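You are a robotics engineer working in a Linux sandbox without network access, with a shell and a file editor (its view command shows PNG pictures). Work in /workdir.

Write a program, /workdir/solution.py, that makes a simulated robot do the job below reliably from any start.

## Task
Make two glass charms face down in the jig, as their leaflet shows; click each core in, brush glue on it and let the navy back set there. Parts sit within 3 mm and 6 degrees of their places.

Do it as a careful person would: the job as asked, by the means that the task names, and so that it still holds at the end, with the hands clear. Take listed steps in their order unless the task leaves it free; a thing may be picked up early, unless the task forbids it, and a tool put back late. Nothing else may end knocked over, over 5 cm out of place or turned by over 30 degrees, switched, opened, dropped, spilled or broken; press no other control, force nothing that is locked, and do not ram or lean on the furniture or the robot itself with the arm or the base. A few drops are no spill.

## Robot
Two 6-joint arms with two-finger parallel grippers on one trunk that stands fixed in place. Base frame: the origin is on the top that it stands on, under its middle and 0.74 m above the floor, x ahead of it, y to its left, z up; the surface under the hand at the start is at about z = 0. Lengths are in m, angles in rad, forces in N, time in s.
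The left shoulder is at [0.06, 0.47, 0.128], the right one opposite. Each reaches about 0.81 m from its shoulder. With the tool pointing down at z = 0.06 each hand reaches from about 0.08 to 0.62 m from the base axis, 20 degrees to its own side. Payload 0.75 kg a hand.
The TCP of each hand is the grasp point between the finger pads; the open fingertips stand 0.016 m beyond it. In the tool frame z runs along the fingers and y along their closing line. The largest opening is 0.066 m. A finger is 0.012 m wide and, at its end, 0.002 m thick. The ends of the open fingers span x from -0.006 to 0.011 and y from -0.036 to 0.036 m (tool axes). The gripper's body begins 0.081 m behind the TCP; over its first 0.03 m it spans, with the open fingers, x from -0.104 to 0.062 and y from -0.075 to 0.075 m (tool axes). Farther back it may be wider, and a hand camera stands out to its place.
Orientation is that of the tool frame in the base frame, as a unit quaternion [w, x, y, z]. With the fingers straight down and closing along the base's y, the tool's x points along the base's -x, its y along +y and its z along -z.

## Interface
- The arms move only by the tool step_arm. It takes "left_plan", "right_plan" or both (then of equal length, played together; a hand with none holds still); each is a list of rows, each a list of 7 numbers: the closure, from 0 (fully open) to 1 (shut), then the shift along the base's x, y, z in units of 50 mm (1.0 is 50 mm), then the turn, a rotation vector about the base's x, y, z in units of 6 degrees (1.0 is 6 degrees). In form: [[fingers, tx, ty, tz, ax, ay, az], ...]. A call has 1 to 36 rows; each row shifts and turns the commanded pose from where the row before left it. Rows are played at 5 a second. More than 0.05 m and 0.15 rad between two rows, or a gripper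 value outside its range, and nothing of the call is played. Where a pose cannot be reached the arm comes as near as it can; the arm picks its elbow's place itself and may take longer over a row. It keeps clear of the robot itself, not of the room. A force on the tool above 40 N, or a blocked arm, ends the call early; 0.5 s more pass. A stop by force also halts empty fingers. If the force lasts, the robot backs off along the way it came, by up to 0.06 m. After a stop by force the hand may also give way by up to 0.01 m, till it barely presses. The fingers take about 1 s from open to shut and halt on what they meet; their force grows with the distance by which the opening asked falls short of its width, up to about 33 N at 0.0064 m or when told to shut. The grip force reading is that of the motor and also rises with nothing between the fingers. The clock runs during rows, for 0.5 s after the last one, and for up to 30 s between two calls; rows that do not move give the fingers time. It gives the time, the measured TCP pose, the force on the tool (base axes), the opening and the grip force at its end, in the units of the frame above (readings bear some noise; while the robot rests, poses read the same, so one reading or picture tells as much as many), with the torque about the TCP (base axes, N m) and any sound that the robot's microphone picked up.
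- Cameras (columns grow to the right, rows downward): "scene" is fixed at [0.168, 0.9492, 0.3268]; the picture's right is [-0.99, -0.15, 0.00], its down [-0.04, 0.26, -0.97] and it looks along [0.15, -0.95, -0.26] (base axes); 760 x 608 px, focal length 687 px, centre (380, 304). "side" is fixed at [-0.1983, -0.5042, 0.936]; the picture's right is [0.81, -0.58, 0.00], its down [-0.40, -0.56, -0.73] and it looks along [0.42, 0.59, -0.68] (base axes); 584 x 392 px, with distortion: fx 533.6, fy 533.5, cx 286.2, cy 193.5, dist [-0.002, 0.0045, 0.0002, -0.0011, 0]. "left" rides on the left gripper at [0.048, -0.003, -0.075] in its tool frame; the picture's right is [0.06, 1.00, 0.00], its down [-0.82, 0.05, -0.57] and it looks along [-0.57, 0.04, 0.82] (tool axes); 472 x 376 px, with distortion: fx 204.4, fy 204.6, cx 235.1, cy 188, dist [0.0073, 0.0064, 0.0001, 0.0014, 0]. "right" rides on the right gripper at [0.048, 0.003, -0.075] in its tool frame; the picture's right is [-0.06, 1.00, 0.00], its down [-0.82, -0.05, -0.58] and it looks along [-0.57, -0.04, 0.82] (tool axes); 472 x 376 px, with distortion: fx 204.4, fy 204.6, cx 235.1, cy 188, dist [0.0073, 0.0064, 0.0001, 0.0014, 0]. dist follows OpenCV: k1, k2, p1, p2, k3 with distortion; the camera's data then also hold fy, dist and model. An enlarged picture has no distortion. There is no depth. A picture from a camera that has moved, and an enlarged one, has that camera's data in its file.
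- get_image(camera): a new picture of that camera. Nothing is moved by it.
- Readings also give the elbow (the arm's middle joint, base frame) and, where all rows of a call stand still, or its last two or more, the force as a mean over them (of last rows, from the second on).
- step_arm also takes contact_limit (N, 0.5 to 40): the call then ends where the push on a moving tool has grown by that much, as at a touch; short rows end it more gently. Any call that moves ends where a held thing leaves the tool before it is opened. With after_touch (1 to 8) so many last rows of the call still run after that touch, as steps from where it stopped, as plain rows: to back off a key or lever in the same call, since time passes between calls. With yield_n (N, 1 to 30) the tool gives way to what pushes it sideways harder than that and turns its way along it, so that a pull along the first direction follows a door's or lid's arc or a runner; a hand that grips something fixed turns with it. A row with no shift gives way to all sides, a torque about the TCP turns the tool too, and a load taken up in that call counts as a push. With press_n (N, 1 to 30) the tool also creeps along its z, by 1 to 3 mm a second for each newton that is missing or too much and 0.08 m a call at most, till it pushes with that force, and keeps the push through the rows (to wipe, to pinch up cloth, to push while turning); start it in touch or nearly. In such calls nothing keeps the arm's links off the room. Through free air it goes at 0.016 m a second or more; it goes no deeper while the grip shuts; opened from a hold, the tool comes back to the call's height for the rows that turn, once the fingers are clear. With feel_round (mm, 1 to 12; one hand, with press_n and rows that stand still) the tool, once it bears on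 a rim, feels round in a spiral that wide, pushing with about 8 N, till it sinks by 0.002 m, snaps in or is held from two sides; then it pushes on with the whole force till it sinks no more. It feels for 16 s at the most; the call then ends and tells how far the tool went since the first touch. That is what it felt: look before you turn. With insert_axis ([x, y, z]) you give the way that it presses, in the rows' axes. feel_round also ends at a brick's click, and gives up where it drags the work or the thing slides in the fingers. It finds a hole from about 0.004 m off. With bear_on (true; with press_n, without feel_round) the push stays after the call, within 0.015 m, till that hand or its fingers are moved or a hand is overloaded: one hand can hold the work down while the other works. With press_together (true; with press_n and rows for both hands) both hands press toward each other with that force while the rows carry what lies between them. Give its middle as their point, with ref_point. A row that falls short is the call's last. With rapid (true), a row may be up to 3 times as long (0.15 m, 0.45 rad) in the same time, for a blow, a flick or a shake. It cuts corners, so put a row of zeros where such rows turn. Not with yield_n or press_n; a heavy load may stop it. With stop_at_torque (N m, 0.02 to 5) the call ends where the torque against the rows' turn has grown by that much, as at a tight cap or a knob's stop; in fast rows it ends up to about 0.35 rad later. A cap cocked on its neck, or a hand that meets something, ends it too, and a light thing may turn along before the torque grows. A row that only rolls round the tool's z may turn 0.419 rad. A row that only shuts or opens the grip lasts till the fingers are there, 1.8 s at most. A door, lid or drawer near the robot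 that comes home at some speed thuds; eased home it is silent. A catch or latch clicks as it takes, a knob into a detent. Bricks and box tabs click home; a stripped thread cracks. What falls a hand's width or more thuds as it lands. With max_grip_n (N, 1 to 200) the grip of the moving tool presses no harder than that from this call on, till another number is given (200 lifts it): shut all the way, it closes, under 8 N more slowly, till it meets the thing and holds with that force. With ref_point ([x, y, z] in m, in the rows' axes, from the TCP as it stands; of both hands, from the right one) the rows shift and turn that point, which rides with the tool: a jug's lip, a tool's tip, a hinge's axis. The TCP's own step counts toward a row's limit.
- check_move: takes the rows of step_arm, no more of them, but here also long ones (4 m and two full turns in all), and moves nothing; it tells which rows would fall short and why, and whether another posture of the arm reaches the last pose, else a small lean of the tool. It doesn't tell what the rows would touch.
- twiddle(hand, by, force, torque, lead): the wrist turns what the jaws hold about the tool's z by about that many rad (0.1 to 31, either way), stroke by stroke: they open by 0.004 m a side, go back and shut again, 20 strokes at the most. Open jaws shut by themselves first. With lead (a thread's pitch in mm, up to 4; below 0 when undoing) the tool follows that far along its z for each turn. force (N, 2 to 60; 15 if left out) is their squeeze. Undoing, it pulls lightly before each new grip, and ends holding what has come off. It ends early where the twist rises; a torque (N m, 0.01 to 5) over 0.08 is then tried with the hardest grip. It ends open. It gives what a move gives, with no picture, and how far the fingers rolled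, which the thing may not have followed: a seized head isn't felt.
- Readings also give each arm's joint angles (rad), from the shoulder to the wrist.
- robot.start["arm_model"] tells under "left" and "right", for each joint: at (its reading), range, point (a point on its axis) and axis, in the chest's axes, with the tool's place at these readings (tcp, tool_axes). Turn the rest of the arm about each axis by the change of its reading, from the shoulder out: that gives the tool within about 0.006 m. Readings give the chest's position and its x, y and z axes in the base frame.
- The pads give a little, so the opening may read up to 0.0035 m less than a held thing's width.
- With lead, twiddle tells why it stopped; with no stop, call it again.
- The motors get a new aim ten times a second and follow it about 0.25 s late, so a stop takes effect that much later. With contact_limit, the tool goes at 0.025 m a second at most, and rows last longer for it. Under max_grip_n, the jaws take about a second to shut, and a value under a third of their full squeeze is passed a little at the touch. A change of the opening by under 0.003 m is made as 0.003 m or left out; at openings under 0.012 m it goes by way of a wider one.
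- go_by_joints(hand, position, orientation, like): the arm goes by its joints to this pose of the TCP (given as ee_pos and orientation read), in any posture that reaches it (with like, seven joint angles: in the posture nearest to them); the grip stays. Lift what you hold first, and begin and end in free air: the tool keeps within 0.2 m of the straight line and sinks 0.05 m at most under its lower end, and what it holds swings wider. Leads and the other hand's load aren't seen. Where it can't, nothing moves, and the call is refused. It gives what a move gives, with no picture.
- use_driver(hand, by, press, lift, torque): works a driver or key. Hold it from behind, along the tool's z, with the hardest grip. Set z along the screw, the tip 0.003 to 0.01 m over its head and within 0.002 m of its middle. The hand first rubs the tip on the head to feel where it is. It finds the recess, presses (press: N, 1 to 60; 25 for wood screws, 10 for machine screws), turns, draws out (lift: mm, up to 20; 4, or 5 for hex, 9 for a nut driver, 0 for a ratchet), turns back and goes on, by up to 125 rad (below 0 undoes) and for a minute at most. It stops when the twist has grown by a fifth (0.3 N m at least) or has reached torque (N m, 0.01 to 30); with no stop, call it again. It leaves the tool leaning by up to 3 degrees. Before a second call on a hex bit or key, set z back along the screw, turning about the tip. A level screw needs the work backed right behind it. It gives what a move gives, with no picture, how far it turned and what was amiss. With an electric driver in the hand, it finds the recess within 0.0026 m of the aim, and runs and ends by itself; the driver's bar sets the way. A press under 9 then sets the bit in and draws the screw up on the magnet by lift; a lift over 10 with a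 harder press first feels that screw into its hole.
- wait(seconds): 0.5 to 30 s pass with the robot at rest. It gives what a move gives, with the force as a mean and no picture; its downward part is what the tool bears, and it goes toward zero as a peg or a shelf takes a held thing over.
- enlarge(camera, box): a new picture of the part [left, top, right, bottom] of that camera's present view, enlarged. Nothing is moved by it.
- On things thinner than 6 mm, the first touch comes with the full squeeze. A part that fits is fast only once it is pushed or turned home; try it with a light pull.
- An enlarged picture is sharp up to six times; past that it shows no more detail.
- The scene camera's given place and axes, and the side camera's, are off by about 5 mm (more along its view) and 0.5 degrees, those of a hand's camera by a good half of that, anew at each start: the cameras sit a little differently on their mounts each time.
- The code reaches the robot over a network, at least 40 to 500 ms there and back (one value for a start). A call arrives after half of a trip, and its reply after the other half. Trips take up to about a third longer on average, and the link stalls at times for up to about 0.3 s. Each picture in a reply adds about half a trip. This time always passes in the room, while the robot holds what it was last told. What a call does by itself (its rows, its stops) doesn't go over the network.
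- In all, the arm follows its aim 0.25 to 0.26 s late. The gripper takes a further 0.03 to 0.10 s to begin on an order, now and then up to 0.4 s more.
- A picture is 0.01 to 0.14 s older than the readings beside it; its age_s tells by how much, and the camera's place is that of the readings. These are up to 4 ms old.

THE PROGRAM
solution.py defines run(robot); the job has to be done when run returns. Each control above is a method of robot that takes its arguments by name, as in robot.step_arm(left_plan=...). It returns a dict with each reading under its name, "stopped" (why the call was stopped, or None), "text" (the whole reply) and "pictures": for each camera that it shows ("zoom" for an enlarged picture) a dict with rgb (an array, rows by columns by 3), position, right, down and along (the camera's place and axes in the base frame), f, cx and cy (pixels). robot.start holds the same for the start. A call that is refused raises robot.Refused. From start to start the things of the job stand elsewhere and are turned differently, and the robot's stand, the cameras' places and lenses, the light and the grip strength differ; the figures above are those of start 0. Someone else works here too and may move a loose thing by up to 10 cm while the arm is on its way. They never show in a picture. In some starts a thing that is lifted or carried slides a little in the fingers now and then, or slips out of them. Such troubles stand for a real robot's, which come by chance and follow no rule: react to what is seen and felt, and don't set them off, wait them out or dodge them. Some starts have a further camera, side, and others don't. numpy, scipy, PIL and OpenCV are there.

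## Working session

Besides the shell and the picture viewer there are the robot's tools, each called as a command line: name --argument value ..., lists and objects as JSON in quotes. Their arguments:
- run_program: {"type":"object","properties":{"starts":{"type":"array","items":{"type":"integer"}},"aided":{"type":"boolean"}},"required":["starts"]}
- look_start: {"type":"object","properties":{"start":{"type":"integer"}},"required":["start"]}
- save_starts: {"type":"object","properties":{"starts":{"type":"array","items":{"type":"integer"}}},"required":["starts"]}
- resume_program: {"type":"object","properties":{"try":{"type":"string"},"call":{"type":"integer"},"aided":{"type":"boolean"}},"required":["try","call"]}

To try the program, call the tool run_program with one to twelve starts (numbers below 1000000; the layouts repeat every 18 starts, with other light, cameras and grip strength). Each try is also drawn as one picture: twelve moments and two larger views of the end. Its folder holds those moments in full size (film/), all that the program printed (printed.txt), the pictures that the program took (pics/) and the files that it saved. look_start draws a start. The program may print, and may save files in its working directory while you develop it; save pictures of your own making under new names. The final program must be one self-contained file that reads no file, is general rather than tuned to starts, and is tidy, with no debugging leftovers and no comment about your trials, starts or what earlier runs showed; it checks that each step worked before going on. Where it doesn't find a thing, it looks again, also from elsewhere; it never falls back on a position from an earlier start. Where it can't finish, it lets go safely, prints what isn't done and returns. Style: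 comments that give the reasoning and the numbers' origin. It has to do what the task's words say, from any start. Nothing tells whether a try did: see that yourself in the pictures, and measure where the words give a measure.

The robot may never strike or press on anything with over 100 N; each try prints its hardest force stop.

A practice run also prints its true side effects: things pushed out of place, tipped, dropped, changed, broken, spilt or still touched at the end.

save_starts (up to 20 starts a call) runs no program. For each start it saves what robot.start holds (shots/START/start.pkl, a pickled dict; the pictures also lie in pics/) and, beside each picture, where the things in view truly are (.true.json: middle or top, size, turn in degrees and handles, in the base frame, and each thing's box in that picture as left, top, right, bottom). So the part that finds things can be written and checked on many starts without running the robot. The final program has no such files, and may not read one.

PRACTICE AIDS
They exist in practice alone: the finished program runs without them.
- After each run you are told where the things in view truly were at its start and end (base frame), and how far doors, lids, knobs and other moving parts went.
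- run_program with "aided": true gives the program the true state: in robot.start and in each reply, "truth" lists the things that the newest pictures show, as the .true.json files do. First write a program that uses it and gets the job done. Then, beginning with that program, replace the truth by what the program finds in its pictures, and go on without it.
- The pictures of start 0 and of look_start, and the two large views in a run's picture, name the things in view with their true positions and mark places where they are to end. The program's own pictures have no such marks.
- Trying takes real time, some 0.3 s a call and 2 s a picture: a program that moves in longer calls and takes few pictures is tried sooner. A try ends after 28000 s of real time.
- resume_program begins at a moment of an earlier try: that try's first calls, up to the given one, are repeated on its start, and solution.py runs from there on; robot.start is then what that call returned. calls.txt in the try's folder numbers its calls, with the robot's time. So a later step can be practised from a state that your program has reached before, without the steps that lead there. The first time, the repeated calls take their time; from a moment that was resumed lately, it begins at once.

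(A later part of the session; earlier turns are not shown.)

```bash
cd /workdir && sed -n 272,586p src/70_job.py
```

```text
        for _, by in sorted(ways, key=lambda way: way[0])[:30]:
            if self.choose(disc, side, pose.shifted(by)):
                break
        else:
            raise Lost(f"the {SIDE_NAMES[side]} {disc.name} can't be taken where it lies")
        self.unsure.add(key)
        self.lying[key] = pose.shifted(self.slide(foot + (disc.height + disc.dome) * Z, np.array([by]), obstacles))

    def sight(self, part, side, tool, width=0.08, doubt=spread(2.5, 0.7, 0.7)):
        """Hovers over the tool's pose for a part and looks where the part lies exactly."""
        guess = self.lying[part, side]
        if self.arm.closure:
            self.arm.open(rows=2)
        self.hover(tool.shifted(HOVER * Z))
        view = self.arm.look(guess.p, width)
        fit = Fit([view], self.looks(part, side).outline, guess, doubt)
        note("fits", fit)  # dev
        print(part.name, side, (fit.pose.p - guess.p) * 1e3, round(fit.support, 2), "yaw", round(np.arctan2(-tool.R[0, 1], tool.R[1, 1]) / DEG), "lean", round(-np.arcsin(tool.R[2, 0]) / DEG))  # dev
        self.unsure.add((part, side))
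        if fit.support < 0.68:
            raise Trouble(f"the {SIDE_NAMES[side]} {part.name} isn't where it was")
        self.lying[part, side] = self.rested(part, fit.pose, view)
        return view, self.lying[part, side]

    def grip(self, part, side, narrower=0):
        """Shuts the fingers on a part and lifts it. The pads give by about 1 mm."""
        arm = self.arm
        arm.shut(part.force)
        if not -3 * MM - narrower < arm.gap - 2 * part.radius < 1 * MM:
            raise Trouble(f"the fingers didn't close on the {part.name}")
        held = arm.hand.inverse() @ self.lying.pop((part, side))
        held.p[1] = 0       # the fingers centre it
        self.held, self.taken_at = ((part, side), held), arm.hand
        arm.rise(HOVER)

    def make_room(self, part, side):
        """Finds a part and moves it till it can be taken. Returns the grasp, or None for a card on a bare top."""
        for _ in range(5):
            if (part, side) in self.unsure:
                self.search(part, side)
            pose = self.lying[part, side]
            grasp = self.choose(part, side, pose)
            # A bezel or a card can be drawn far only over a board or over the table.
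            low = clearance(self.fixed()[1:], pose.p * [1, 1, 0] + 5 * MM * Z) > 0
            if grasp or part in CARDS and low and pose.slant <= 8 * DEG:
                return grasp
            if part is not BEZEL:
                (self.draw_off if pose.slant > 8 * DEG else self.draw_free)(part, side)
            elif low:
                self.pull_clear(side)
        raise Lost(f"the {SIDE_NAMES[side]} {part.name} can't be taken where it lies")

    def fetch(self, part, side):
        grasp = self.make_room(part, side)
        if grasp is None:
            return self.fetch_over_edge(part, side)
        view, pose = self.sight(part, side, self.lying[part, side] @ grasp.tool)
        if part in (CORE, BACK) and part not in self.prints and (part, side) not in self.flipped:
            self.prints[part] = read_print(view, part, pose)
        self.arm.open(grasp.gap, 1)
        self.arm.settle(grasp.point, pose @ grasp.tool @ grasp.point, np.array([1, 1, 0.6]) * MM)
        note("pick", pose @ grasp.tool @ grasp.point - self.arm.hand @ grasp.point)  # dev
        self.grip(part, side)

    def fetch_over_edge(self, part, side):
        """A card can't be pinched off a bare top, so it is slid part way over the top's edge.

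        With its middle 3 mm inside, the fingers pass just outside the edge and hold it some
        4 mm beside its widest place. From 5 mm on they squeeze it out, and under 2 mm inside
        it tips off the table's rounded edge.
        """
        arm, key = self.arm, (part, side)
        pose, gap = self.lying[key], 2 * part.radius + 9 * MM
        start = self.ground(pose.p)
        pinch = Pose(pointing(np.pi, 0), np.array([-6.8, 0, -3]) * MM) @ Pose(p=-FINGERTIPS)
        ledges, obstacles = self.find_ledges(start), self.obstacles(but=key)
        # On a board it passes under the other discs; on the table it may have to shove a board aside.
        firm = self.fixtures() if start[2] else self.fixed()
        beside_fingers = obstacles if start[2] else firm + self.holder()
        too_near = Block(flat(*arm.chain.points[0][:2], 0), (0, 0), arm.NEAREST / MM - 8, 10)
        routes = Routes(start, part.radius, firm + [too_near], obstacles)
        # It is first brought to 15 mm inside, so it needs room there too.
        waiting = 15 * MM * X + 2 * MM * Z + (part.radius + 2 * MM) * spokes(24)
        ledges = [ledge for ledge in ledges if clearance(firm, ledge @ waiting) > 0
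                  and self.possible(ledge @ pinch, gap, obstacles, 0.3 * MM, 0.6)]
        if not ledges:
            raise Lost(f"the {SIDE_NAMES[side]} {part.name} can't be taken where it lies")
        ledge = min(ledges, key=lambda ledge: routes.effort(ledge @ (15 * MM * X)))
        way = routes.way(ledge @ (15 * MM * X)) - start
        self.unsure.add(key)
        for attempt in range(6):
            # The fingertips press on the half that stays on the top.
            moved = self.slide(pose @ (part.height * Z) + 7 * MM * ledge.R[:, 0], way, beside_fingers)
            self.lying[key] = flat(*(pose.p + moved)[:2], start[2], pose.yaw)
            if np.linalg.norm(moved - way[-1]) > 10 * MM:
                raise Missing(f"the {part.name} has only come part of the way to the edge")
            if attempt == 0 and not start[2]:
                self.find_boards_again()
            view, pose = self.sight(part, side, ledge @ Pose(p=10 * MM * X) @ pinch, 0.11, spread(5, 0.7, 0.3))
            beside_card = ledge @ Pose(p=(ledge.inverse() @ pose.p) * Y)
            edge = Fit([view], ledge_outline(BOARD_BORDER if start[2] else TABLE_BORDER), beside_card,
                       np.array([4 * MM, 1e-6, 1e-6, 1e-6, 1e-6, 1 * DEG]), ledge.R)
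            note("fits", edge)  # dev
            if edge.support < 0.6:
                raise Missing("the edge isn't where it was")
            ledge, inside = edge.pose, (edge.pose.inverse() @ pose.p)[0]
            print("  edge", (ledge.inverse() @ pose.p) * 1e3, round(edge.support, 2))  # dev
            if 0 < inside < 3.4 * MM:
                break
            # A long slide ends about 1 mm too far, and a short one falls short.
            way = np.array([ledge @ ((3.5 if inside > 6 * MM else 2.4) * MM * X) - pose.p]) * [1, 1, 0]
        else:
            raise Trouble(f"the {part.name} doesn't come to lie over the edge")
        self.lying[key] = flat(*pose.p[:2], start[2], pose.yaw)
        arm.open(gap, 1)
        miss = arm.settle(FINGERTIPS, ledge @ pinch @ FINGERTIPS + 5 * MM * Z, np.array([0.55, 0.55, 1]) * MM)
        arm.shift(((miss[2] - 4.5 * MM) * Z, 8))
        note("pick", miss)  # dev
        self.grip(part, side, 3 * MM)

    # -------- turning it over, after a fall

    def bring(self, R, place):
        """Brings the held disc's middle down to a place; returns that middle in the tool frame."""
        (disc, _), held = self.held
        middle = held @ (disc.height / 2 * Z)
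        self.hover(Pose(R, place + HOVER * Z - R @ middle))
        self.arm.settle(middle, place, np.ones(3) * 1.5 * MM)
        return middle

    def let_go(self):
        """Leaves the held disc where it is, to be looked at afresh."""
        key, held = self.held
        pose = self.arm.hand @ held
        self.arm.open(2 * key[0].radius + 7 * MM, 1)
        self.held, self.lying[key] = None, flat(*pose.p, pose.yaw)
        self.unsure.add(key)
        self.arm.rise(HOVER)

    def put_down(self, places):
        """Puts the held disc on the first of these places that it can; that presses it level between the pads."""
        disc, obstacles, grip = self.held[0][0], self.obstacles(), self.held[1].inverse()
        for place in places:
            for yaw, _ in self.orientations(place):
                tool = flat(*place, yaw + np.pi - grip.yaw) @ grip
                if all(self.possible(tool.shifted(z * Z), 2 * disc.radius + 7 * MM, obstacles, MM) for z in (0, 0.014)):
                    self.bring(tool.R, place + 14 * MM * Z)
                    self.arm.shift((-12 * MM * Z, 10))
                    return self.let_go()
        raise Lost(f"the {disc.name} can't be put down")

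    def put_on_stand(self):
        """Its own stand may be out of reach with this grip; then the nearest empty one will do."""
        own = self.stand(*self.held[0]).p
        empty = [top for top in self.stand_tops()
                 if all(np.linalg.norm(pose.p - top) > 35 * MM for pose in self.lying.values())]
        self.put_down(sorted(empty, key=lambda top: np.linalg.norm(top - own)))

    def turn_over(self, disc, side):
        """The table's edge swings the disc round between the pads: by 50 degrees from below, then from the side."""
        arm, (edge,) = self.arm, self.find_ledges(np.zeros(3))
        pose = self.lying[disc, side]
        if np.linalg.norm(self.stand_tops() - pose.p, axis=1).min() > 8 * MM:
            self.fetch(disc, side)
            # Only on a flat top does a glass show which side is up.
            if disc is GLASS and (pose.slant > 8 * DEG or pose.p[2] - self.ground(pose.p)[2] > DOME_DOWN):
                return self.put_down([edge @ (inside * MM * X + disc.dome * Z) for inside in (60, 110)])
            # It only swings when it is held by the middle of the pads, and for that it has to lie on a stand.
            self.put_on_stand()
        self.fetch(disc, side)
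        inward = edge.R[:, 0]
        self.bring(pointing(edge.yaw + np.pi, 0), edge @ (np.array([-12, 0, 10]) * MM))
        arm.shift((-15 * MM * Z, 10), (2 * MM * inward - 12 * MM * Z, 10))
        arm.shift((-15 * MM * inward, 3), (60 * MM * Z, 3))
        middle = self.bring(pointing(edge.yaw, 0), edge @ (np.array([-24, 0, 9]) * MM))
        arm.depart(6 * MM * inward)
        for ahead in range(-12, 43, 6):
            arm.shift((edge @ (np.array([ahead, 0, 9]) * MM) - arm.hand @ middle, 3))
        self.held = ((disc, side), arm.hand.inverse() @ flat(*arm.hand @ middle, 0))
        if disc is GLASS:
            return self.let_go()
        arm.rise(HOVER)
        self.put_on_stand()

    def fetch_right_side_up(self, part, side):
        for _ in range(5):
            self.make_room(part, side)
            if self.spun and self.sample is None:
                face = self.boards[1] @ SAMPLE_ON_BOARD.shifted(SAMPLE_PICTURE * Z)
                self.sample = self.look_at(face.p, 0.08), face
                note("pic")  # dev
            if (part, side) not in self.flipped:
                return self.fetch(part, side)
            self.turn_over(part, side)
        raise Lost(f"the {SIDE_NAMES[side]} {part.name} stays upside down")

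    def showing_poses(self):
        """Poses in which the scene camera sees a held disc's underside, the nearest to it first."""
        eye, obstacles, found = self.robot.start["pictures"]["scene"]["position"], self.obstacles(), []
        for place in sorted(SHOWING_PLACES, key=lambda place: np.linalg.norm(eye - place)):
            ray = unit(eye - place)
            poses = [Pose(pointing(np.arctan2(ray[1], ray[0]), np.arccos(-ray[2]) - aslant * DEG), place)
                     for aslant in (30, 40, 50)]
            found += [pose for pose in poses if self.possible(pose, self.arm.gap, obstacles, 20 * MM)][:1]
        return found

    def read_picture(self):
        """Learns how the held picture is turned, by comparing its print with the sample's. Tells whether it could."""
        whole, (key, held) = self.robot.start["pictures"]["scene"], self.held
        for pose in self.showing_poses()[:3]:
            self.go(pose)
            face = self.arm.hand @ held @ Pose(turn(Y * np.pi))
            reply = self.robot.enlarge(camera="scene", box=box_around(whole, given_pose(whole), face.p, 0.15))
            note("pic")  # dev
            twist, correlation = find_likeness(SceneView(reply["pictures"]["zoom"], face), *self.sample)
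            print("  shown", pose.p * 1e3, round(180 - pose.slant / DEG), round(twist / DEG), round(correlation, 2))  # dev
            # Against the sample under its glass, the right turn scores 0.5 or more, and a wrong one 0.3 at most.
            if correlation > 0.4:
                self.held = (key, held @ flat(0, 0, 0, -twist))
                return True
        return False

    def set_upright(self, card, side):
        """Makes sure that a held card can be laid the right way round.

        A picture's blank side doesn't tell how it has turned in a fall, so its print is looked at.
        """
        spun = card is PICTURE and side in self.spun
        unknown = spun and not self.read_picture()
        tool = self.nest(side).shifted(15 * MM * Z) @ self.held[1].inverse()
        if not self.possible(tool, self.arm.gap, self.obstacles(), 0, 0.55):
            self.put_on_stand()
            raise Trouble(f"the {card.name} needs another grip")
        if spun:
            self.spun.discard(side)
        if unknown:
            self.flaws.append(f"the {SIDE_NAMES[side]} picture's turn couldn't be checked")

    # -------- laying it

    def fit_held(self, view):
        """Finds the held part in a picture. It can slide and rock between the pads, but not across them."""
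        (part, _), held = self.held
        hand = self.arm.hand
        fit, wide = (Fit([view], part.outline, hand @ held, np.array(
            [slide * MM, 0.15 * MM, 0.7 * slide * MM, 0.3 * DEG, rock * DEG, 1e-6]), hand.R, part.contrast)
            for slide, rock in ((1.2, 2), (4, 10)))
        if wide.support > fit.support + 0.1:
            fit = wide
        note("held", ((hand.inverse() @ fit.pose).p - held.p), turn_between(held.R, hand.R.T @ fit.pose.R), fit.support)  # dev
        note("fits", fit)  # dev
        if fit.support < 0.4:
            raise Trouble(f"the {part.name} isn't seen between the fingers")
        return fit

    def sight_nest(self, view, side):
        """Where a picture shows a nest, or the bezel on it. This takes out the arm's last errors."""
        jig = Fit([view], lambda eye: jig_outline(eye, not self.stacks[side]), self.jig, spread(0.8, 0.6, 0))
        if jig.support < 0.4:
            note("fits", jig)  # dev
            raise Trouble("the jig isn't seen clearly")
        nest = self.nest(side, jig.pose)
        if not self.stacks[side]:
            return nest
        bezel = Fit([view], rim_outline, nest, spread(0.6, 0, 0))
        note("nest", jig.pose.p - self.jig.p, jig.support, nest.inverse() @ bezel.pose.p, bezel.support)  # dev
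        return bezel.pose

    def aim(self, part, side):
        """Hovers beside the nest, where one picture shows both it and the held part."""
        arm, nest, doubtful = self.arm, self.nest(side), []
        # Each further look has something else behind the part.
        for beside in np.array([0, 15, -15]) * MM:
            tool = nest @ self.held[1].inverse()
            ahead = unit(tool.R[:, 0] * [-1, -1, 0])
            self.hover(tool.shifted(40 * MM * Z + 30 * MM * ahead + beside * np.cross(Z, ahead)))
            view = arm.look(nest @ (20 * MM * Z) + 12 * MM * ahead, 0.1)
            fit, place = self.fit_held(view), self.sight_nest(view, side)
            # What is seen through the glass can pass for its edge, so one poor fit isn't believed.
            if fit.support < (0.77 if part is GLASS else 0.65):
                doubtful.append(arm.hand.inverse() @ fit.pose)
                continue
            # A round thing can roll a little as the fingers close. A bezel's tab needs a wider picture.
            pose = self.find_turn(part, [arm.look(fit.pose.p, 0.1) if part is BEZEL else view], fit.pose, 20)
            if pose is None or arm.angles(nest @ pose.inverse() @ arm.hand) is None:
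                pose = fit.pose
            if part is BEZEL: note("pic")  # dev
            if part in (BEZEL, BACK): print("  tab", round(wrap(pose.yaw - fit.pose.yaw) / DEG))  # dev
            self.held = ((part, side), arm.hand.inverse() @ pose)
            if np.linalg.norm(turn_between(pose.R, place.R)) < 3 * DEG:
                break
        if len(doubtful) == 3:
            self.held = ((part, side), Pose(self.held[1].R, np.median([pose.p for pose in doubtful], 0)))
        return place

    def lay(self, part, side):
        arm, place = self.arm, self.aim(part, side)
        middle = self.held[1].p
        if part is BEZEL:
            # It is centred just over the pins and then lowered between them.
            arm.settle(middle, place.p + 6.5 * MM * Z, np.array([0.55, 0.55, 1]) * MM)
            arm.shift((-4 * MM * Z, 8))
        else:
            # The fingertips stay just over the bezel, whose mouth catches a disc within 1.1 mm.
            # The back lies on top and has more play; it should not swing about over the glue for long.
            within = {GLASS: 0.35, BACK: 0.8}.get(part, 0.45)
            under = -((finger_points(arm.gap) - middle) @ arm.hand.R[2]).min()
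            arm.settle(middle, place.p + (BEZEL_HEIGHT + 1.8 * MM + max(under, 0)) * Z,
                       np.array([within, within, 1]) * MM)
        note("lay", place.p - arm.hand @ middle)  # dev
        arm.open(2 * part.radius + 7 * MM, 1)
        self.note_release()
        arm.rise(HOVER)

    def take_back(self, part, side, why):
```

```bash
cd /workdir && cat src/40_arm.py src/50_room.py
```

```text
# ---------------------------------------------------------------- the arm

class Trouble(Exception):
    """Something went otherwise than planned."""


class Dropped(Trouble):
    """The held thing has left the fingers."""


class Lost(Trouble):
    """A trouble that trying again won't mend."""


class Dried(Lost):
    """The glue has stood open for too long."""


class Missing(Trouble):
    """A thing isn't where it was last seen."""


def read_pose(reply, hand):
    return Pose(Rotation.from_quat(np.roll(reply[hand + "_orientation"], -1)).as_matrix(),
                reply[hand + "_ee_pos"])


class Arm:
    """The left arm. The poses that go in and out are true ones, not the motors' readings."""
    OPEN = 66 * MM
    NEAREST = 0.128      # to the arm's own foot that the robot lets the TCP come
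    GRID = 0.1 * MM      # the commanded position is kept to this step, so rows are whole steps

    def __init__(self, robot):
        self.robot, self.model, self.closure = robot, Model(robot.start), 0.0
        self.chain, self.snaps = self.model.chain, 0
        # What each joint loses when it turns round (rad); a first figure that each lift corrects.
        self.slack = np.array([0, 27, 15, 0, 7, 0]) * 1e-3
        self.take(robot.start)

    def take(self, reply):
        self.reply, self.gap = reply, reply["left_finger_gap"]
        self.snaps += "snap" in str(reply.get("heard"))
        self.q = self.chain.refined(read_pose(reply, "left"),
                                    np.array(reply["left_joint angles"])[self.chain.used])

    @property
    def hand(self):
        return self.model.hand(self.q)

    def outward(self, point):
        """The heading from the shoulder to a point."""
        away = point - self.chain.points[0]
        return np.arctan2(away[1], away[0])

    def angles(self, goal, elbow=0.55):
        """The readings that belong to a pose with the elbow up, or None if it is out of reach.

        A nearly straight elbow or wrist can't set the hand finely and makes the force reading wild.
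        """
        if np.linalg.norm((goal.p - self.chain.points[0])[:2]) < self.NEAREST:
            return None
        heading = self.outward(goal.p)
        roll = np.arctan2(-goal.R[0, 1], goal.R[1, 1]) - heading
        q = self.chain.inverse(self.model.foot.inverse() @ goal, [-heading, 0.2, 1.5, 0, 1.4, wrap(roll)])
        if q is None:
            return None
        q = wrap(q - self.model.offsets)
        in_range = (q > self.chain.low + 0.08).all() and (q < self.chain.high - 0.08).all()
        return q if in_range and q[2] > elbow and q[4] > 0.25 else None

    def play(self, poses, turning=True, **options):
        """Rows that lead from the first of these commanded poses through the others."""
        places = np.round(np.array([pose.p - poses[0].p for pose in poses]) / self.GRID) * self.GRID
        rows = [[self.closure, *(shift / (50 * MM)), *(turning * turn_between(a.R, b.R) / (6 * DEG))]
                for shift, a, b in zip(np.diff(places, axis=0), poses, poses[1:])]
        for first in range(0, len(rows), 36):
            try:
                self.take(self.robot.step_arm(left_plan=np.array(rows[first:first + 36]).tolist(), **options))
            except self.robot.Refused as refusal:
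                raise Trouble(f"a move was refused: {refusal}")
            if "left the tool" in (self.reply["stopped"] or ""):
                raise Dropped("the held thing has left the fingers")
            if "meet the robot's body" in self.reply["text"]:
                raise Trouble("the arm would meet the robot's body")
            if self.reply["stopped"]:
                return False
        return True

    def shift(self, *legs, **options):
        """Moves without turning; each leg is a shift and the number of rows for it."""
        steps = [np.zeros(3)] + [np.asarray(by) / rows for by, rows in legs for _ in range(rows)]
        return self.play([Pose(p=p) for p in np.cumsum(steps, 0)], False, **options)

    def follow(self, way):
        """Goes through these joint angles, in rows of some 35 mm and 0.125 rad at most."""
        poses = [self.chain.forward(way[0])]
        for a, b in zip(way, way[1:]):
            fine = [self.chain.forward(q) for q in np.linspace(a, b, 9)]
            rows = 8 * max(max(np.linalg.norm(v.p - u.p) / 0.035, np.linalg.norm(turn_between(u.R, v.R)) / 0.125)
                           for u, v in zip(fine, fine[1:]))
            poses += [self.chain.forward(q) for q in np.linspace(a, b, int(rows) + 2)[1:]]
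        if not self.play(poses):
            raise Trouble("the arm was stopped on its way: " + str(self.reply["stopped"]))
        if np.linalg.norm(self.chain.forward(self.q).p - poses[-1].p) > 0.05:
            raise Trouble("the arm fell short")

    def open(self, gap=OPEN, rows=3):
        self.closure = 1 - gap / self.OPEN
        self.shift((np.zeros(3), rows))

    def shut(self, force):
        self.closure = 1.0
        self.shift((np.zeros(3), 1), max_grip_n=force)

    def look(self, point=None, width=None):
        """A picture: the whole of it, or so wide a stretch around a point."""
        if point is None:
            reply = self.robot.get_image(camera="left")
        else:
            box = box_around(self.robot.start["pictures"]["left"], self.model.camera(self.q), point, width)
            reply = self.robot.enlarge(camera="left", box=box)
        return View(next(iter(reply["pictures"].values())), self.model, self.q, self.gap)

    def come_down(self, by):
        """Shifts by this much, ending in a slow, slanted descent.

        The joints stick anywhere within some millimetres of their command. Coming from the
        same side each time, with every joint still moving, they stop within about 0.4 mm.
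        """
        sideways = unit(np.cross(Z, self.hand.p - self.chain.points[0]))
        run_up = 20 * MM * Z + 7 * MM * sideways
        last = 3 * MM * unit(run_up)
        if not self.shift((by + run_up, 2), (last - run_up, 3), (-last, 12), (np.zeros(3), 3)):
            raise Trouble("the hand met something: " + str(self.reply["stopped"]))

    def settle(self, point, place, within):
        """Brings a point of the hand down to a place, as often as it takes; returns the last miss."""
        # The first descent can end 5 mm low, so it stops well above.
        self.come_down(place + 7 * MM * Z - self.hand @ point)
        free = self.reply["left_contact_force"][2]
        for attempt in range(15):
            # Later misses are mostly scatter, so they are only partly made up for.
            self.come_down((place - self.hand @ point) * (1 if attempt < 2 else 0.6))
            miss = place - self.hand @ point
            if np.linalg.norm(miss / within) < min(1.1 + 0.1 * attempt, 1.6):
                return miss
            # In free air this reading scatters by 2 N.
            if miss[2] < -1.5 * MM and self.reply["left_contact_force"][2] > free + 7:
                raise Trouble("the hand rests on something")
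        raise Trouble("the hand doesn't come to rest at its place")

    def depart(self, by):
        """Goes straight by this much after a descent.

        Left alone, the wrist would start before the stickier shoulder and elbow and drag the
        fingertips 5 mm off the line. So each joint that turns round first takes up its slack,
        the shoulder with a little to spare: by itself it lifts nearly straight.
        Returns what each joint has lost.
        """
        start, q = self.chain.forward(self.q), self.q
        way = [q]
        for share in np.linspace(0, 1, 2 + int(np.linalg.norm(by) / (6 * MM)))[1:]:
            step = self.chain.inverse(start.shifted(share * by), way[-1])
            if step is None:
                break
            way.append(step)
        sense = np.sign(way[-1] - q)
        falling = np.sign(self.chain.inverse(start.shifted(-MM * Z), q) - q)
        slack = sense * (sense != falling) * (self.slack + [0, 0.004, 0, 0, 0, 0])
        way = [q, q + slack / 2] + [step + slack for step in way]
        if not self.play([self.chain.forward(step) for step in way]):
            raise Trouble("the hand was held back: " + str(self.reply["stopped"]))
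        return (way[-1] - self.q) * sense

    def rise(self, by):
        self.slack += 0.3 * (np.clip(self.depart(by * Z), self.slack / 2, self.slack * 1.5) - self.slack)


# ---------------------------------------------------------------- knowing the room

# Places and leans of the tool from which the hand camera sees the whole work top.
SURVEY = [(0.28, 0.08, 0.24, 0), (0.17, 0.10, 0.25, 0), (0.19, 0.30, 0.25, 0),
          (0.30, 0.36, 0.25, 0), (0.39, 0.33, 0.25, 10), (0.35, 0.10, 0.25, 15)]
TOP_LOW, TOP_HIGH = (0.02, -0.24), (0.62, 0.62)
# Looks at the jig: headings and leans that turn each wrist joint over a wide range, and distances
# from which it fills the picture. The close ones come last, when the errors are roughly known.
JIG_LOOKS = [(0, -15, 0.21), (-90, -20, 0.21), (-140, 5, 0.21), (-170, -20, 0.19), (-100, 10, 0.21),
             (-45, -25, 0.19), (5, 10, 0.21), (50, -20, 0.19), (90, 0, 0.19), (20, -5, 0.16),
             (-50, 10, 0.18), (-70, -5, 0.15)]
# Places over the boards and the jig at which a disc is held up to the scene camera.
SHOWING_PLACES = np.array([(x, y, 0.13) for x in (0.2, 0.27) for y in (0.1, 0.25, 0.38, 0.45)])


class Block:
    """Something standing on the table: a rectangle with a rounded border, up to a height."""

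    def __init__(self, pose, half, radius, top):
        self.back, self.half, self.radius, self.top = pose.inverse(), np.array(half) * MM, radius * MM, top * MM

    def distance(self, points):
        """How far the points are outside it; inside it, this is negative."""
        local = self.back @ points
        out = np.abs(local[..., :2]) - self.half
        beside = np.linalg.norm(out.clip(0), axis=-1) + out.max(-1).clip(None, 0) - self.radius
        return np.maximum(beside, local[..., 2] - self.top)


class Slope:
    """The leaflets, which stand in a row and lean back by 32 degrees."""

    def __init__(self, foot):
        self.foot, self.out = foot.p, foot.R @ [-np.cos(32 * DEG), 0, np.sin(32 * DEG)]

    def distance(self, points):
        return (points - self.foot) @ self.out


def clearance(obstacles, points):
    return min((obstacle.distance(points).min() for obstacle in obstacles), default=np.inf)


class Routes:
    """The easiest ways for a disc that is slid over a top, from its place to all others."""
    STEP = 3 * MM
    MIDDLE, HALF_WIDTH = 0.19, 0.31     # of this job's part of the table; the things of other jobs lie beyond

    def __init__(self, start, radius, firm, yielding):
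        line = np.arange(-0.2, 0.62, self.STEP)
        self.points = np.stack(np.meshgrid(line, line, [start[2]], indexing="ij"), -1)[:, :, 0]

        def room(obstacles, height):
            free = np.min([obstacle.distance(self.points + height * Z) for obstacle in obstacles], 0) > 0
            return (distance_transform_edt(free) - distance_transform_edt(~free)) * self.STEP

        # It keeps on its top and off what is firm; where it must, it shoves aside what yields.
        # The gripper's body likes to keep away from what is tall.
        off_top = (room(firm, -2 * MM) > -8 * MM) | (np.abs(self.points[..., 1] - self.MIDDLE) > self.HALF_WIDTH)
        cost = (1 + 1e4 * ((room(firm, 2 * MM) < radius) | off_top)
                + ((radius + 10 * MM - room(firm + yielding, 2 * MM)).clip(0) / (3 * MM)) ** 2
                + ((0.15 - room(firm + yielding, 0.11)).clip(0) / 0.03) ** 2)
        self.total = np.full(cost.shape, np.inf)
        self.total[self.cell(start)] = 0
        for _ in range(sum(cost.shape)):
            self.total = np.minimum(self.total, cv2.erode(self.total, None) + cost)

    def cell(self, place):
        return tuple(np.round((place - self.points[0, 0])[:2] / self.STEP).astype(int))

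    def effort(self, end):
        return self.total[self.cell(end)]

    def way(self, end):
        """Places some 15 mm apart, the last one being the end."""
        cells = [self.cell(end)]
        while self.total[cells[-1]] > 0:
            i, j = cells[-1]
            cells.append(min(((i + a, j + b) for a in (0, -1, 1) for b in (0, -1, 1)), key=lambda c: self.total[c]))
        smooth = gaussian_filter1d(self.points[tuple(np.transpose(cells))], 2, axis=0, mode="nearest")
        return np.vstack([smooth[4:-2:4][::-1], end])


class Calibration:
    """Learns the arm's errors, and where the jig and the boards lie, from their edges in pictures."""

    def __init__(self, model):
        self.model, self.x = model, np.zeros(len(Model.SPREAD))
        self.first, self.edges, self.fingers = [], [], []

    def add_thing(self, guess):
        self.first.append(guess)
        self.x = np.r_[self.x, 0, 0, 0]
        return len(self.first) - 1

    def pose(self, thing, x=None):
        along, across, yaw = (self.x if x is None else x)[len(Model.SPREAD):].reshape(-1, 3)[thing]
        return self.first[thing].nudged(np.array([along, across, 0, 0, 0, yaw]))

    def misfit(self, x):
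        self.model.set(x)
        # The arm's own scatter blurs the things' edges, but not the fingers'.
        return np.concatenate([m.misfit(self.pose(thing, x).inverse() @ m.view.camera) / 3
                               for thing, m in self.edges] + [m.misfit(self.model.mount) for m in self.fingers])

    def adjust(self, softness, rounds=3):
        """Fits all edges so far; returns their median misfit."""
        sigma = np.r_[Model.SPREAD, [0.03, 0.03, 0.1] * len(self.first)]
        self.x = least_squares(self.misfit, sigma, softness, self.x, rounds)
        return np.median(np.abs(self.misfit(self.x)))

    def add_view(self, thing, view, outline, guess, doubt):
        fit = Fit([view], outline, guess, doubt)
        if fit.support > 0.6:
            self.edges.append((thing, fit.matches[0]))
        return fit.support > 0.6

    def add_fingers(self, view):
        for reach in (16, 8, 4, 2.5):
            self.fingers = [Matches(view, self.model.mount, finger_outline(view.gap), reach, masked=False)]
            self.adjust(reach / 4, 2)
```

```bash
cd /workdir && cat src/60_bench.py
```

```text
# ---------------------------------------------------------------- the bench

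SIDES = (1, -1)     # the left and the right nest, each with its board
SIDE_NAMES = {1: "left", -1: "right"}
HOVER = 35 * MM
DOME_DOWN = 3.3 * MM     # a glass whose rim lies higher than this over a flat top is the right way up


def note(*_): pass  # dev
class Bench:
    """The left arm, what it knows of the things on the table, and its ways between them."""

    def __init__(self, robot):
        self.robot, self.arm = robot, Arm(robot)
        self.jig, self.leaflet, self.boards = None, None, {}
        self.table_edge = flat(-1, 0, 0)                # it is looked for only if it is needed
        self.stacks = {side: [] for side in SIDES}      # what lies on each nest
        self.lying = {}                                 # (part, side): where it was last seen
        self.unsure = set()                             # those of them that need a close look
        self.flipped = set()                            # those that lie upside down
        self.spun = set()                               # the sides whose picture may have turned unseen
        self.held = None                                # the held part with its side, and its pose in the tool frame
        self.brush = None                               # its pose in the tool frame while it is held
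        self.prints = {}                                # the face of a back and of a core, as they lay on their stands

    def nest(self, side, jig=None):
        return (jig or self.jig) @ flat(0, side * NEST_Y, NEST_TOP)

    def stand(self, disc, side):
        return self.boards[side] @ Pose(p=disc.place(side))

    def stand_tops(self):
        return np.array([self.stand(disc, side).p for disc in DISCS for side in SIDES])

    def on_stand(self, disc, side):
        pose = self.lying.get((disc, side))
        return pose is not None and np.linalg.norm(pose.p - self.stand(disc, side).p) < 8 * MM

    def ground(self, point):
        """The place under a point, on a board or else on the table."""
        on_board = any((np.abs(board.inverse() @ point)[:2] < [0.1075, 0.07]).all() for board in self.boards.values())
        return np.r_[point[:2], BOARD_TOP * on_board]

    def looks(self, part, side):
        """The kind of part whose outline this one shows: upside down, each card looks like the other."""
        return CARDS[part is PICTURE] if part in CARDS and (part, side) in self.flipped else part

    def fixed(self):
        """What can't be moved, beginning with the table, the trunk with its foot, and the arm's own foot."""
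        found = [Block(self.table_edge @ flat(1, 0, 0), (1000, 1000), 0, 0), Block(Pose(), (0, 0), 32, 1000),
                 Block(Pose(), (0, 0), 59, 85), Block(flat(*self.arm.chain.points[0][:2], 0), (0, 0), 84, 170)]
        if self.leaflet:
            found.append(Slope(self.leaflet))
        if self.jig:
            found += [Block(self.jig, (40, 80), 0, 12), Block(self.jig, (12, 104), 0, 7)]
            for side in SIDES:
                found.append(Block(self.nest(side), (0, 0), 30, 0))
                found += [Block(self.nest(side).shifted(self.jig.R @ pin), (0, 0), 2, 6) for pin in PINS]
                if self.stacks[side]:
                    found.append(Block(self.nest(side), (0, 0), 21.5, 7.8))
        return found

    def holder(self):
        """The brush's holder, and the brush while it stands in that."""
        pose = self.boards[-1] @ BRUSH_ON_BOARD
        return [Block(pose, (0, 0), 19, 46)] + [Block(pose, (0, 0), 12, 124)] * (self.brush is None)

    def fixtures(self):
        """All that stands on the table, but for the loose parts."""
        found = self.fixed()
        for side, board in self.boards.items():
            found.append(Block(board, (107.5, 70), 0, 8))
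            found += [Block(self.stand(disc, side), (0, 0), 16.3 if disc is GLASS else 12, 0) for disc in DISCS]
            found += [Block(board @ SAMPLE_ON_BOARD, (0, 0), 25, 25)] if side > 0 else self.holder()
        return found

    def loose(self, but=None, spare=0):
        return [Block(pose, (0, 0), part.radius / MM + spare, part.height / MM)
                for (part, side), pose in self.lying.items() if (part, side) != but]

    def obstacles(self, but=None, spare=0):
        return self.fixtures() + self.loose(but, spare)

    # -------- moving about

    def raised(self, pose, height):
        """The angles for a pose lifted to a height, leaning outward as far as the reach needs, or None."""
        axis = unit(np.cross(pose.p - self.arm.chain.points[0], Z))
        for lean in np.arange(0, 41, 4) * DEG:
            q = self.arm.angles(Pose(turn(axis * lean) @ pose.R, (*pose.p[:2], max(height, pose.p[2]))))
            if q is not None:
                return q
        return None

    def go(self, goal):
        """Up, across and down to a pose in free air, over the lowest way that is clear."""
        arm, obstacles = self.arm, self.obstacles()
        points = np.vstack([finger_points(arm.gap), BODY_POINTS])
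        if self.brush:
            points = np.vstack([points, self.brush @ (np.linspace(BRUSH_TIP, BRUSH_TOP, 12)[:, None] * Z)])
        start = arm.hand
        # Near the trunk or the leaflet the hand has no room to turn; then it does so closer to its shoulder.
        roomy = arm.chain.points[0] * [1, 1, 0] + [0.11, -0.22, 0]
        for detour in ([], [Pose(start.R, roomy), Pose(goal.R, roomy)]):
            for height in (0.06, 0.09, 0.13, 0.17, 0.21, 0.26):
                up = [arm.q] + [self.raised(start, z) for z in np.arange(height, start.p[2], -0.04)[::-1]]
                down = [self.raised(goal, z) for z in [*np.arange(height, goal.p[2], -0.04), 0]]
                across = [up[-1]] + [self.raised(pose, height) for pose in detour] + [down[0]]
                if any(q is None for q in up + across + down):
                    continue
                room = [clearance(obstacles, arm.model.hand(q) @ points)
                        for a, b in zip(across, across[1:]) for q in np.linspace(a, b, 25)]
                # The arm trails and sags by up to 15 mm on its way.
                if min(room) > max(min(25 * MM, room[0] - 3 * MM, room[-1] - 3 * MM), 15 * MM):
                    return arm.follow(up + across[1:-1] + down)
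        raise Trouble("there is no clear way")

    def hover(self, goal):
        """Comes to rest at a pose; a second short move takes out the first one's 2 degrees of lag."""
        arm, above = self.arm, goal.shifted(10 * MM * Z)
        if arm.angles(above) is None:
            raise Trouble("a place is out of reach")
        if np.linalg.norm(arm.hand.p - goal.p) > 0.04 or np.linalg.norm(turn_between(arm.hand.R, goal.R)) > 0.3:
            self.go(above)
        arm.follow([arm.q, arm.angles(above)])
        arm.come_down(goal.p - arm.hand.p)

    def possible(self, goal, gap, obstacles, margin, elbow=0.7):
        """Whether the hand can come down to this pose, with the fingers clear by a margin."""
        return (clearance(obstacles, goal @ finger_points(gap)) >= margin
                and clearance(obstacles, goal @ BODY_POINTS) >= 12 * MM
                and self.arm.angles(goal, elbow) is not None
                and self.arm.angles(goal.shifted((HOVER + 15 * MM) * Z)) is not None)

    def orientations(self, place, swing=0):
        """Headings and leans for the tool at a place, the easiest first."""
        heading = self.arm.outward(place) + swing * DEG
        options = sorted(((yaw, lean) for yaw in range(-180, 180, 15) for lean in range(-35, 46, 5)),
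                         key=lambda o: abs(o[0]) / 40 + abs(o[1]) / 5)
        return [(heading + yaw * DEG, lean * DEG) for yaw, lean in options]

    def look_at(self, place, width, swing=0):
        """A picture of so wide a stretch, from as near and as straight above as there is room for."""
        arm, obstacles = self.arm, self.obstacles()
        if arm.closure:
            arm.open(rows=2)
        for distance in width / 2 + np.array([0, 0.04, 0.09]):
            for yaw, lean in self.orientations(place, swing):
                R = pointing(yaw, lean)
                goal = Pose(R, place - R @ (FINGERTIPS + distance * Z))
                if (clearance(obstacles, goal @ np.vstack([finger_points(arm.OPEN), BODY_POINTS])) > 20 * MM
                        and arm.angles(goal, 0.75) is not None):
                    self.go(goal)
                    return arm.look(place, width)
        raise Trouble("there is no room to look at a place")

    # -------- getting to know the table

    def prepare(self):
        """Parks the right arm, learns the left arm's errors and finds the things."""
        right = read_pose(self.robot.start, "right").p
        if right[1] > -0.3:
            way = np.array([0.33, -0.40, 0.26]) - right
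            rows = int(np.linalg.norm(way) / 0.03) + 1
            self.robot.step_arm(right_plan=[[0, *(way / rows / (50 * MM)).tolist(), 0, 0, 0]] * rows)
        self.arm.open(rows=1)
        views = self.survey()
        calibration = Calibration(self.arm.model)
        self.learn_at_jig(calibration, views)
        # The boards lie far apart, so they show how the arm's foot is tilted.
        things = {side: calibration.add_thing(self.find_board(views, side, DISCS)) for side in SIDES}
        for view in views:
            for thing, outline in [(0, jig_outline)] + [(thing, board_outline) for thing in things.values()]:
                if np.linalg.norm(view.camera.p - calibration.pose(thing).p) < 0.45:
                    calibration.add_view(thing, view, outline, calibration.pose(thing), spread(2, 2, 0.7, 1))
        calibration.adjust(2, 2)
        # Edges are found to a few tenths of a pixel; a larger misfit means a wrong model.
        if calibration.adjust(0.3) > 0.3:
            raise Trouble("the pictures of the jig and the boards don't agree")
        self.jig = calibration.pose(0)
        self.boards = {side: calibration.pose(thing) for side, thing in things.items()}
        self.lying = {(disc, side): self.stand(disc, side) for disc in DISCS for side in SIDES}
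        note("cal", calibration.x, self.jig.R, self.jig.p)  # dev
        self.find_leaflet(views)
        self.find_bezels(views)
        note("state", self)  # dev

    def survey(self):
        views = []
        for x, y, z, lean in SURVEY:
            self.go(Pose(pointing(0, lean * DEG), (x, y, z)))
            views.append(self.arm.look())
        return views

    def learn_at_jig(self, calibration, views):
        arm = self.arm
        found = [Map([view], NEST_TOP, TOP_LOW, TOP_HIGH, 4 * MM).match(
            jig_drawing, 0.1, np.arange(-90, 90, 6) * DEG) for view in views]
        self.jig, score = max(found, key=lambda f: f[1])
        if score < 0.55:
            raise Trouble("the jig isn't in sight")
        calibration.add_thing(self.jig)
        for yaw, lean, distance in JIG_LOOKS:
            middle = self.jig @ (NEST_TOP * Z)
            camera = pointing(self.jig.yaw + yaw * DEG, lean * DEG) @ arm.model.mount.R
            goal = Pose(camera, middle - distance * camera[:, 2]) @ arm.model.mount.inverse()
            if arm.angles(goal) is None:
                continue
            self.go(goal)
            view = arm.look(middle, 0.2)
            guess, _ = Map([view], NEST_TOP, middle - 0.13, middle + 0.13, 1.5 * MM).match(
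                jig_drawing, 0.1, self.jig.yaw + np.arange(-12, 13, 3) * DEG)
            if calibration.add_view(0, view, jig_outline, guess, spread(5, 5, 2, 2)):
                calibration.adjust(3, 2)
                self.jig = calibration.pose(0)
        if len(calibration.edges) < len(JIG_LOOKS) / 2:
            raise Trouble("the jig isn't seen well enough")
        calibration.add_fingers(arm.look(arm.hand @ (5 * MM * Z), 0.075))

    def find_board(self, views, side, discs, where=lambda points: True):
        plan = Map(views, 8 * MM, TOP_LOW, TOP_HIGH, 3 * MM)
        board, score = plan.match(board_drawing(side, discs), 0.136, np.arange(-180, 180, 6) * DEG, where(plan.points))
        if score < 0.45:
            raise Trouble("a board isn't in sight")
        nearest = sorted(views, key=lambda view: np.linalg.norm(view.camera.p - board.p))[:3]
        return Fit(nearest, board_outline, board, spread(3, 0, 0, 2.5)).pose

    def find_boards_again(self):
        """Someone may have moved a board, with what lies on it."""
        views = self.survey()
        for side, old in self.boards.items():
            discs = [disc for disc in DISCS if self.on_stand(disc, side)]
            new = self.find_board(views, side, discs, lambda points: np.linalg.norm(points - old.p, axis=-1) < 0.15)
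            # An emptied board looks the same when turned round.
            if abs(wrap(new.yaw - old.yaw)) > np.pi / 2:
                new = new @ flat(0, 0, 0, np.pi)
            print("board", side, (new.p - old.p) * 1e3, round(wrap(new.yaw - old.yaw) / DEG))  # dev
            self.boards[side] = new
            for disc in discs:
                self.lying[disc, side] = self.stand(disc, side)

    def find_leaflet(self, views):
        """It stands behind the jig."""
        plan = Map(views, 0, TOP_LOW, TOP_HIGH, 3 * MM)
        self.leaflet, score = plan.match(leaflet_drawing, 0.201, np.arange(-30, 31, 2) * DEG,
                                         plan.points[..., 0] > self.jig.p[0] + 0.05)
        if score < 0.5:
            raise Trouble("the leaflet isn't in sight")

    def find_ledges(self, place):
        """Poses on the edge of the top at a place, with their x axes pointing inward."""
        if place[2] > 0:
            board = min(self.boards.values(), key=lambda board: np.linalg.norm(board.p - place))
            return [board @ flat(0, 0, BOARD_TOP, quarter * np.pi / 2) @ flat(-out * MM, along * MM, 0)
                    for quarter, (out, half) in enumerate([(107.5, 70), (70, 107.5)] * 2)
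                    for along in np.arange(35 - half, half - 34, 10)]
        # The table's near edge is free midway between the trunk and the arm's foot.
        middle = np.array([-0.06, self.arm.chain.points[0][1] / 2, 0])
        plan = Map([self.look_at(middle, 0.22)], 0, middle - [0.12, 0.09, 0], middle + [0.1, 0.09, 0], 1 * MM)
        note("pic")  # dev
        edge, score = plan.match(table_edge_drawing, 0.06, np.arange(-8, 9) * DEG,
                                 np.abs(plan.points[..., 1] - middle[1]) < 2 * MM)
        print("  table edge", edge.p * 1e3, round(edge.yaw / DEG), round(score, 2))  # dev
        if score < 0.6:
            raise Trouble("the table's edge isn't in sight")
        self.table_edge = edge
        return [edge]

    def unclaimed(self, points, but, apart):
        """Which of these places lie before the leaflet and apart from the round things that are known."""
        known = [pose.p for key, pose in self.lying.items() if key != but]
        known += [self.nest(side).p for side in SIDES if self.stacks[side] or but is None]
        # No disc stays on the sample's dome or on the brush, but their rims pass for one up to 10 mm beside them.
        rounded = [self.boards[1] @ SAMPLE_ON_BOARD.p, self.boards[-1] @ BRUSH_ON_BOARD.p]
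        free = (self.leaflet.inverse() @ points)[..., 0] < -15 * MM
        for place, least in [(place, apart) for place in known] + [(place, max(apart, 15 * MM)) for place in rounded]:
            free &= np.linalg.norm((points - place)[..., :2], axis=-1) > least
        return free

    def find_bezels(self, views):
        """The two likeliest places; a close look will tell whether bezels lie there."""
        plan = Map(views, 5 * MM, TOP_LOW, TOP_HIGH, 1.5 * MM)
        where, found = self.unclaimed(plan.points, None, 22 * MM), []
        for _ in SIDES:
            found.append(plan.match(bezel_drawing, 0.029, [0], where)[0])
            where &= np.linalg.norm(plan.points - found[-1].p, axis=-1) > 30 * MM
        for side, bezel in zip(SIDES, sorted(found, key=lambda bezel: -bezel.p[1])):
            self.lying[BEZEL, side] = bezel
            self.unsure.add((BEZEL, side))

    def find_turn(self, part, views, pose, within=180):
        """The pose turned as a bezel's tab or a disc's print shows it, or None if they are missing.

        From above, a glass or a picture looks the same however it is turned.
        """
        if part is BEZEL:
            pose, contrast = find_tab(views, pose, within)
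            # Half hidden by a finger it scores about 0.35, and seems turned by some degrees.
            return pose if contrast > (0.45 if self.held else 0.2) else None
        if part not in self.prints:
            return pose
        found = [find_print(view, part, pose, self.prints[part], within) for view in views]
        turned, correlation = max(found, key=lambda f: f[1])
        print("  print", round(correlation, 2), round(wrap(turned.yaw - pose.yaw) / DEG))  # dev
        # A wrong turn scores under 0.25. A core's grain is faint enough to be lost in a glare.
        return turned if correlation > 0.4 else pose if part is CORE else None

    def rested(self, part, pose, view):
        """A picture tells the distance least well, so a rim that seems just over or in its top is put on that."""
        gap, ray = pose.p[2] - part.radius * np.sin(pose.slant) - self.ground(pose.p)[2], view.camera.p - pose.p
        return pose.shifted(-gap * ray / ray[2]) if -4.5 * MM < gap < 2.5 * MM else pose

    def examine(self, part, side, place):
        """Looks at a place from two sides; if the part lies there, notes its pose and which side is up."""
        key, flipped = (part, side), False
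        views = [self.look_at(place * [1, 1, 0] + 10 * MM * Z, 0.11, swing) for swing in (30, -30)]
        fits = {kind: fit_resting(views, kind, place) for kind in (CARDS if part in CARDS else [part])}
        fit = max(fits.values(), key=lambda fit: fit.support)
        height = fit.pose.p[2] - self.ground(fit.pose.p)[2]
        if part in CARDS:
            kind = BACK if is_printed(fit) else PICTURE
            fit, flipped = fits[kind], kind is not part
            if kind is PICTURE and not is_even(fit):
                return False
        elif part is CORE:
            flipped = not has_hub(fit)
        elif part is GLASS:
            # It looks the same either way, but on a flat top its dome holds the rim 5 mm up.
            # Elsewhere it counts as upside down, unless it has stayed on its stand.
            if height < 9.5 * MM and fit.pose.slant < 8 * DEG:
                flipped = height < DOME_DOWN
            else:
                flipped = key in self.flipped or np.linalg.norm(fit.pose.p - self.stand(part, side).p) > 8 * MM
        note("fits", fit)  # dev
        print("  examine", part.name, fit.pose.p * 1e3, round(fit.pose.slant / DEG), round(fit.support, 2), "flipped" * bool(flipped))  # dev
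        # Where the turn can't be seen, it most likely is what it was.
        pose = fit.pose @ flat(0, 0, 0, self.lying[key].yaw - fit.pose.yaw)
        if not flipped:
            pose = self.find_turn(part, views, pose)
        # A smaller ring, such as an empty stand, passes for a disc that lies under the table's or a board's top.
        sunk = fit.pose.p[2] < -4 * MM or height < -6 * MM
        if fit.support < 0.72 or pose is None or sunk or not self.unclaimed(pose.p, key, 8 * MM):
            return False
        self.lying[key] = self.rested(part, pose, fit.views[0])
        self.unsure.discard(key)
        if part is PICTURE:
            self.spun.add(side)
        self.flipped = self.flipped - {key} | ({key} if flipped else set())
        return True

    def search(self, part, side):
        """Looks for a part where it was, then around there, then over the whole work top."""
        last = self.lying[part, side].p * [1, 1, 0]
        if self.examine(part, side, last):
            return
        self.find_boards_again()
        grid = [np.array([x, y, 0]) for x in (0.14, 0.27, 0.40) for y in np.arange(-0.12, 0.53, 0.128)]
        grid.sort(key=lambda middle: np.linalg.norm(middle - last))
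        # A plain disc scores over 0.8 and a printed one about 0.5; faint rings come last but for those nearby.
        looks = [(self.lying[part, side].p * [1, 1, 0], 0.35), *((m, 0.5) for m in grid), *((m, 0.35) for m in grid)]
        tried = []
        for count, (middle, faintest) in enumerate(looks):
            if count == len(grid) + 1:
                tried = []      # in the second round each place gets another chance
            view = self.look_at(middle, 0.22)
            note("pic")  # dev
            plans = [Map([view], z, middle - 0.12, middle + 0.12, 0.7 * MM) for z in (3 * MM, 11 * MM, 20 * MM)]
            scores = np.stack([plan.rings(part.radius) for plan in plans])
            points = np.stack([plan.points for plan in plans])
            scores *= self.unclaimed(points, (part, side), 10 * MM)
            # A bezel on its nest has so many rings that some of them fit anywhere near it.
            for nest in (self.nest(other) for other in SIDES if self.stacks[other]):
                back = nest.inverse()
                scores *= passing(back @ points.reshape(-1, 3), back @ view.camera.p,
                                  BEZEL_HEIGHT).reshape(scores.shape) > 18 * MM
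            for _ in range(4):
                for place in tried:
                    scores *= np.linalg.norm((points - place)[..., :2], axis=-1) > 12 * MM
                print("  ring", points.reshape(-1, 3)[scores.argmax()] * 1e3, scores.max().round(2))  # dev
                if scores.max() < faintest:
                    break
                tried.append(points.reshape(-1, 3)[scores.argmax()])
                if self.examine(part, side, tried[-1]):
                    return
        raise Lost(f"the {SIDE_NAMES[side]} {part.name} is nowhere to be seen")
```

```bash
cd /workdir && cat runs/104_start97/printed.txt | head -60; echo ------; cat runs/104_start96/printed.txt | head -40; cat tools/off.py; cat tools/b7.py
```

```text
Trouble: the held thing has left the fingers.
Trouble: the held thing has left the fingers.
Trouble: the held thing has left the fingers.
Trouble: the left back isn't in the bezel.
Trouble: the fingers didn't close on the back.
Trouble: the held thing has left the fingers.
Trouble: the glue on the left core has stood too long.
Trouble: a place is out of reach.
Trouble: a place is out of reach.
Trouble: a place is out of reach.
Trouble: a place is out of reach.
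Trouble: a place is out of reach.
Trouble: a place is out of reach.
Trouble: a place is out of reach.
Trouble: a place is out of reach.
Trouble: a place is out of reach.
Not done, because a place is out of reach: gluing the left back on, gluing the right back on, letting the glue set.
Trouble: a place is out of reach.
Trouble: a place is out of reach.
Trouble: a place is out of reach.
Trouble: a place is out of reach.
Trouble: a place is out of reach.
Trouble: a place is out of reach.
Trouble: a place is out of reach.
Trouble: a place is out of reach.
Trouble: a place is out of reach.
What is held can't be put back: a place is out of reach.
------
Trouble: the held thing has left the fingers.
Trouble: the right bezel isn't down between the pins.
Trouble: the held thing has left the fingers.
Trouble: the right bezel isn't down between the pins.
Trouble: the held thing has left the fingers.
Trouble: the right core isn't in the bezel.
Trouble: the right core didn't lie right.
Trouble: the held thing has left the fingers.
Trouble: the left back isn't in the bezel.
Trouble: the left bezel lay askew.
Not done: the left back has stuck 0.6 mm and 10 degrees off its place.
# offline use of an unaided run's saved pictures: rebuilds the calibration and gives Views by picture number
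from lib import *
import json
def note(*a): pass
def picture(run,f):
    p=json.load(open(f[:-4]+'.json')); p['rgb']=cv2.imread(f)[:,:,::-1].copy(); return p
def offline(run,arm_start=None):
    run='runs/'+run; s=int(run.split('start')[1])
    st=pickle.load(open(f'shots/{arm_start or s}/start.pkl','rb'))
    F=[f for f in sorted(glob.glob(run+'/pics/*.png')) if not os.path.basename(f).startswith('000')]
    class R: start=st; Refused=Exception
    J=Job(R); arm=J.arm; m=arm.model
    def view(f,gap=.066):
        p=picture(run,f); tool=given_pose(p)@m.given_mount.inverse(); h=arm.outward(tool.p)
        q=m.chain.inverse(tool,[-h,.2,1.5,0,1.4,wrap(np.arctan2(-tool.R[0,1],tool.R[1,1])-h)])
        v=View(p,m,q,gap); v.raw=p['rgb']; return v
    it=iter(F); 
    def look(*a): v=view(next(it)); arm.q=v.q; return v
    arm.look=look; J.go=lambda g:None; arm.open=lambda *a,**k:None; R.step_arm=lambda **k:None
    J.prepare()
    N={int(os.path.basename(f)[:3]):f for f in F}
    def V(i,gap=.066): v=view(N[i],gap); arm.q=v.q; arm.gap=gap; return v
    return J,V,sorted(N)
def overlay(fit,k=1.5):
    m=fit.matches[-1]; uv=m.view.pixels(fit.pose.inverse()@fit.cameras[-1],m.points); ok=fit.on_edge[-len(uv):]
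    return paint(m.view,[(uv[ok],(255,0,255)),(uv[~ok],(255,255,0))],k)
from off import *
import sys
run,cases=sys.argv[1],eval(sys.argv[2])
J,V,N=offline(run); arm=J.arm
for stand,helds in cases:
    v=V(stand,.05); arm.look=lambda *a:v
    J.hover=lambda g:None; arm.shift=lambda *a,**k:None; arm.rise=lambda *a:None
    def settle(point,place,within):
        R=J.pen_hold(J.boards[-1]@BRUSH_ON_BOARD); arm.q=arm.angles(Pose(R,place-R@point))
    arm.settle=settle; arm.shut=lambda f:setattr(arm,'gap',.015)
    J.take_brush()
    for h in helds: J.fit_brush(V(h,.0145))
```

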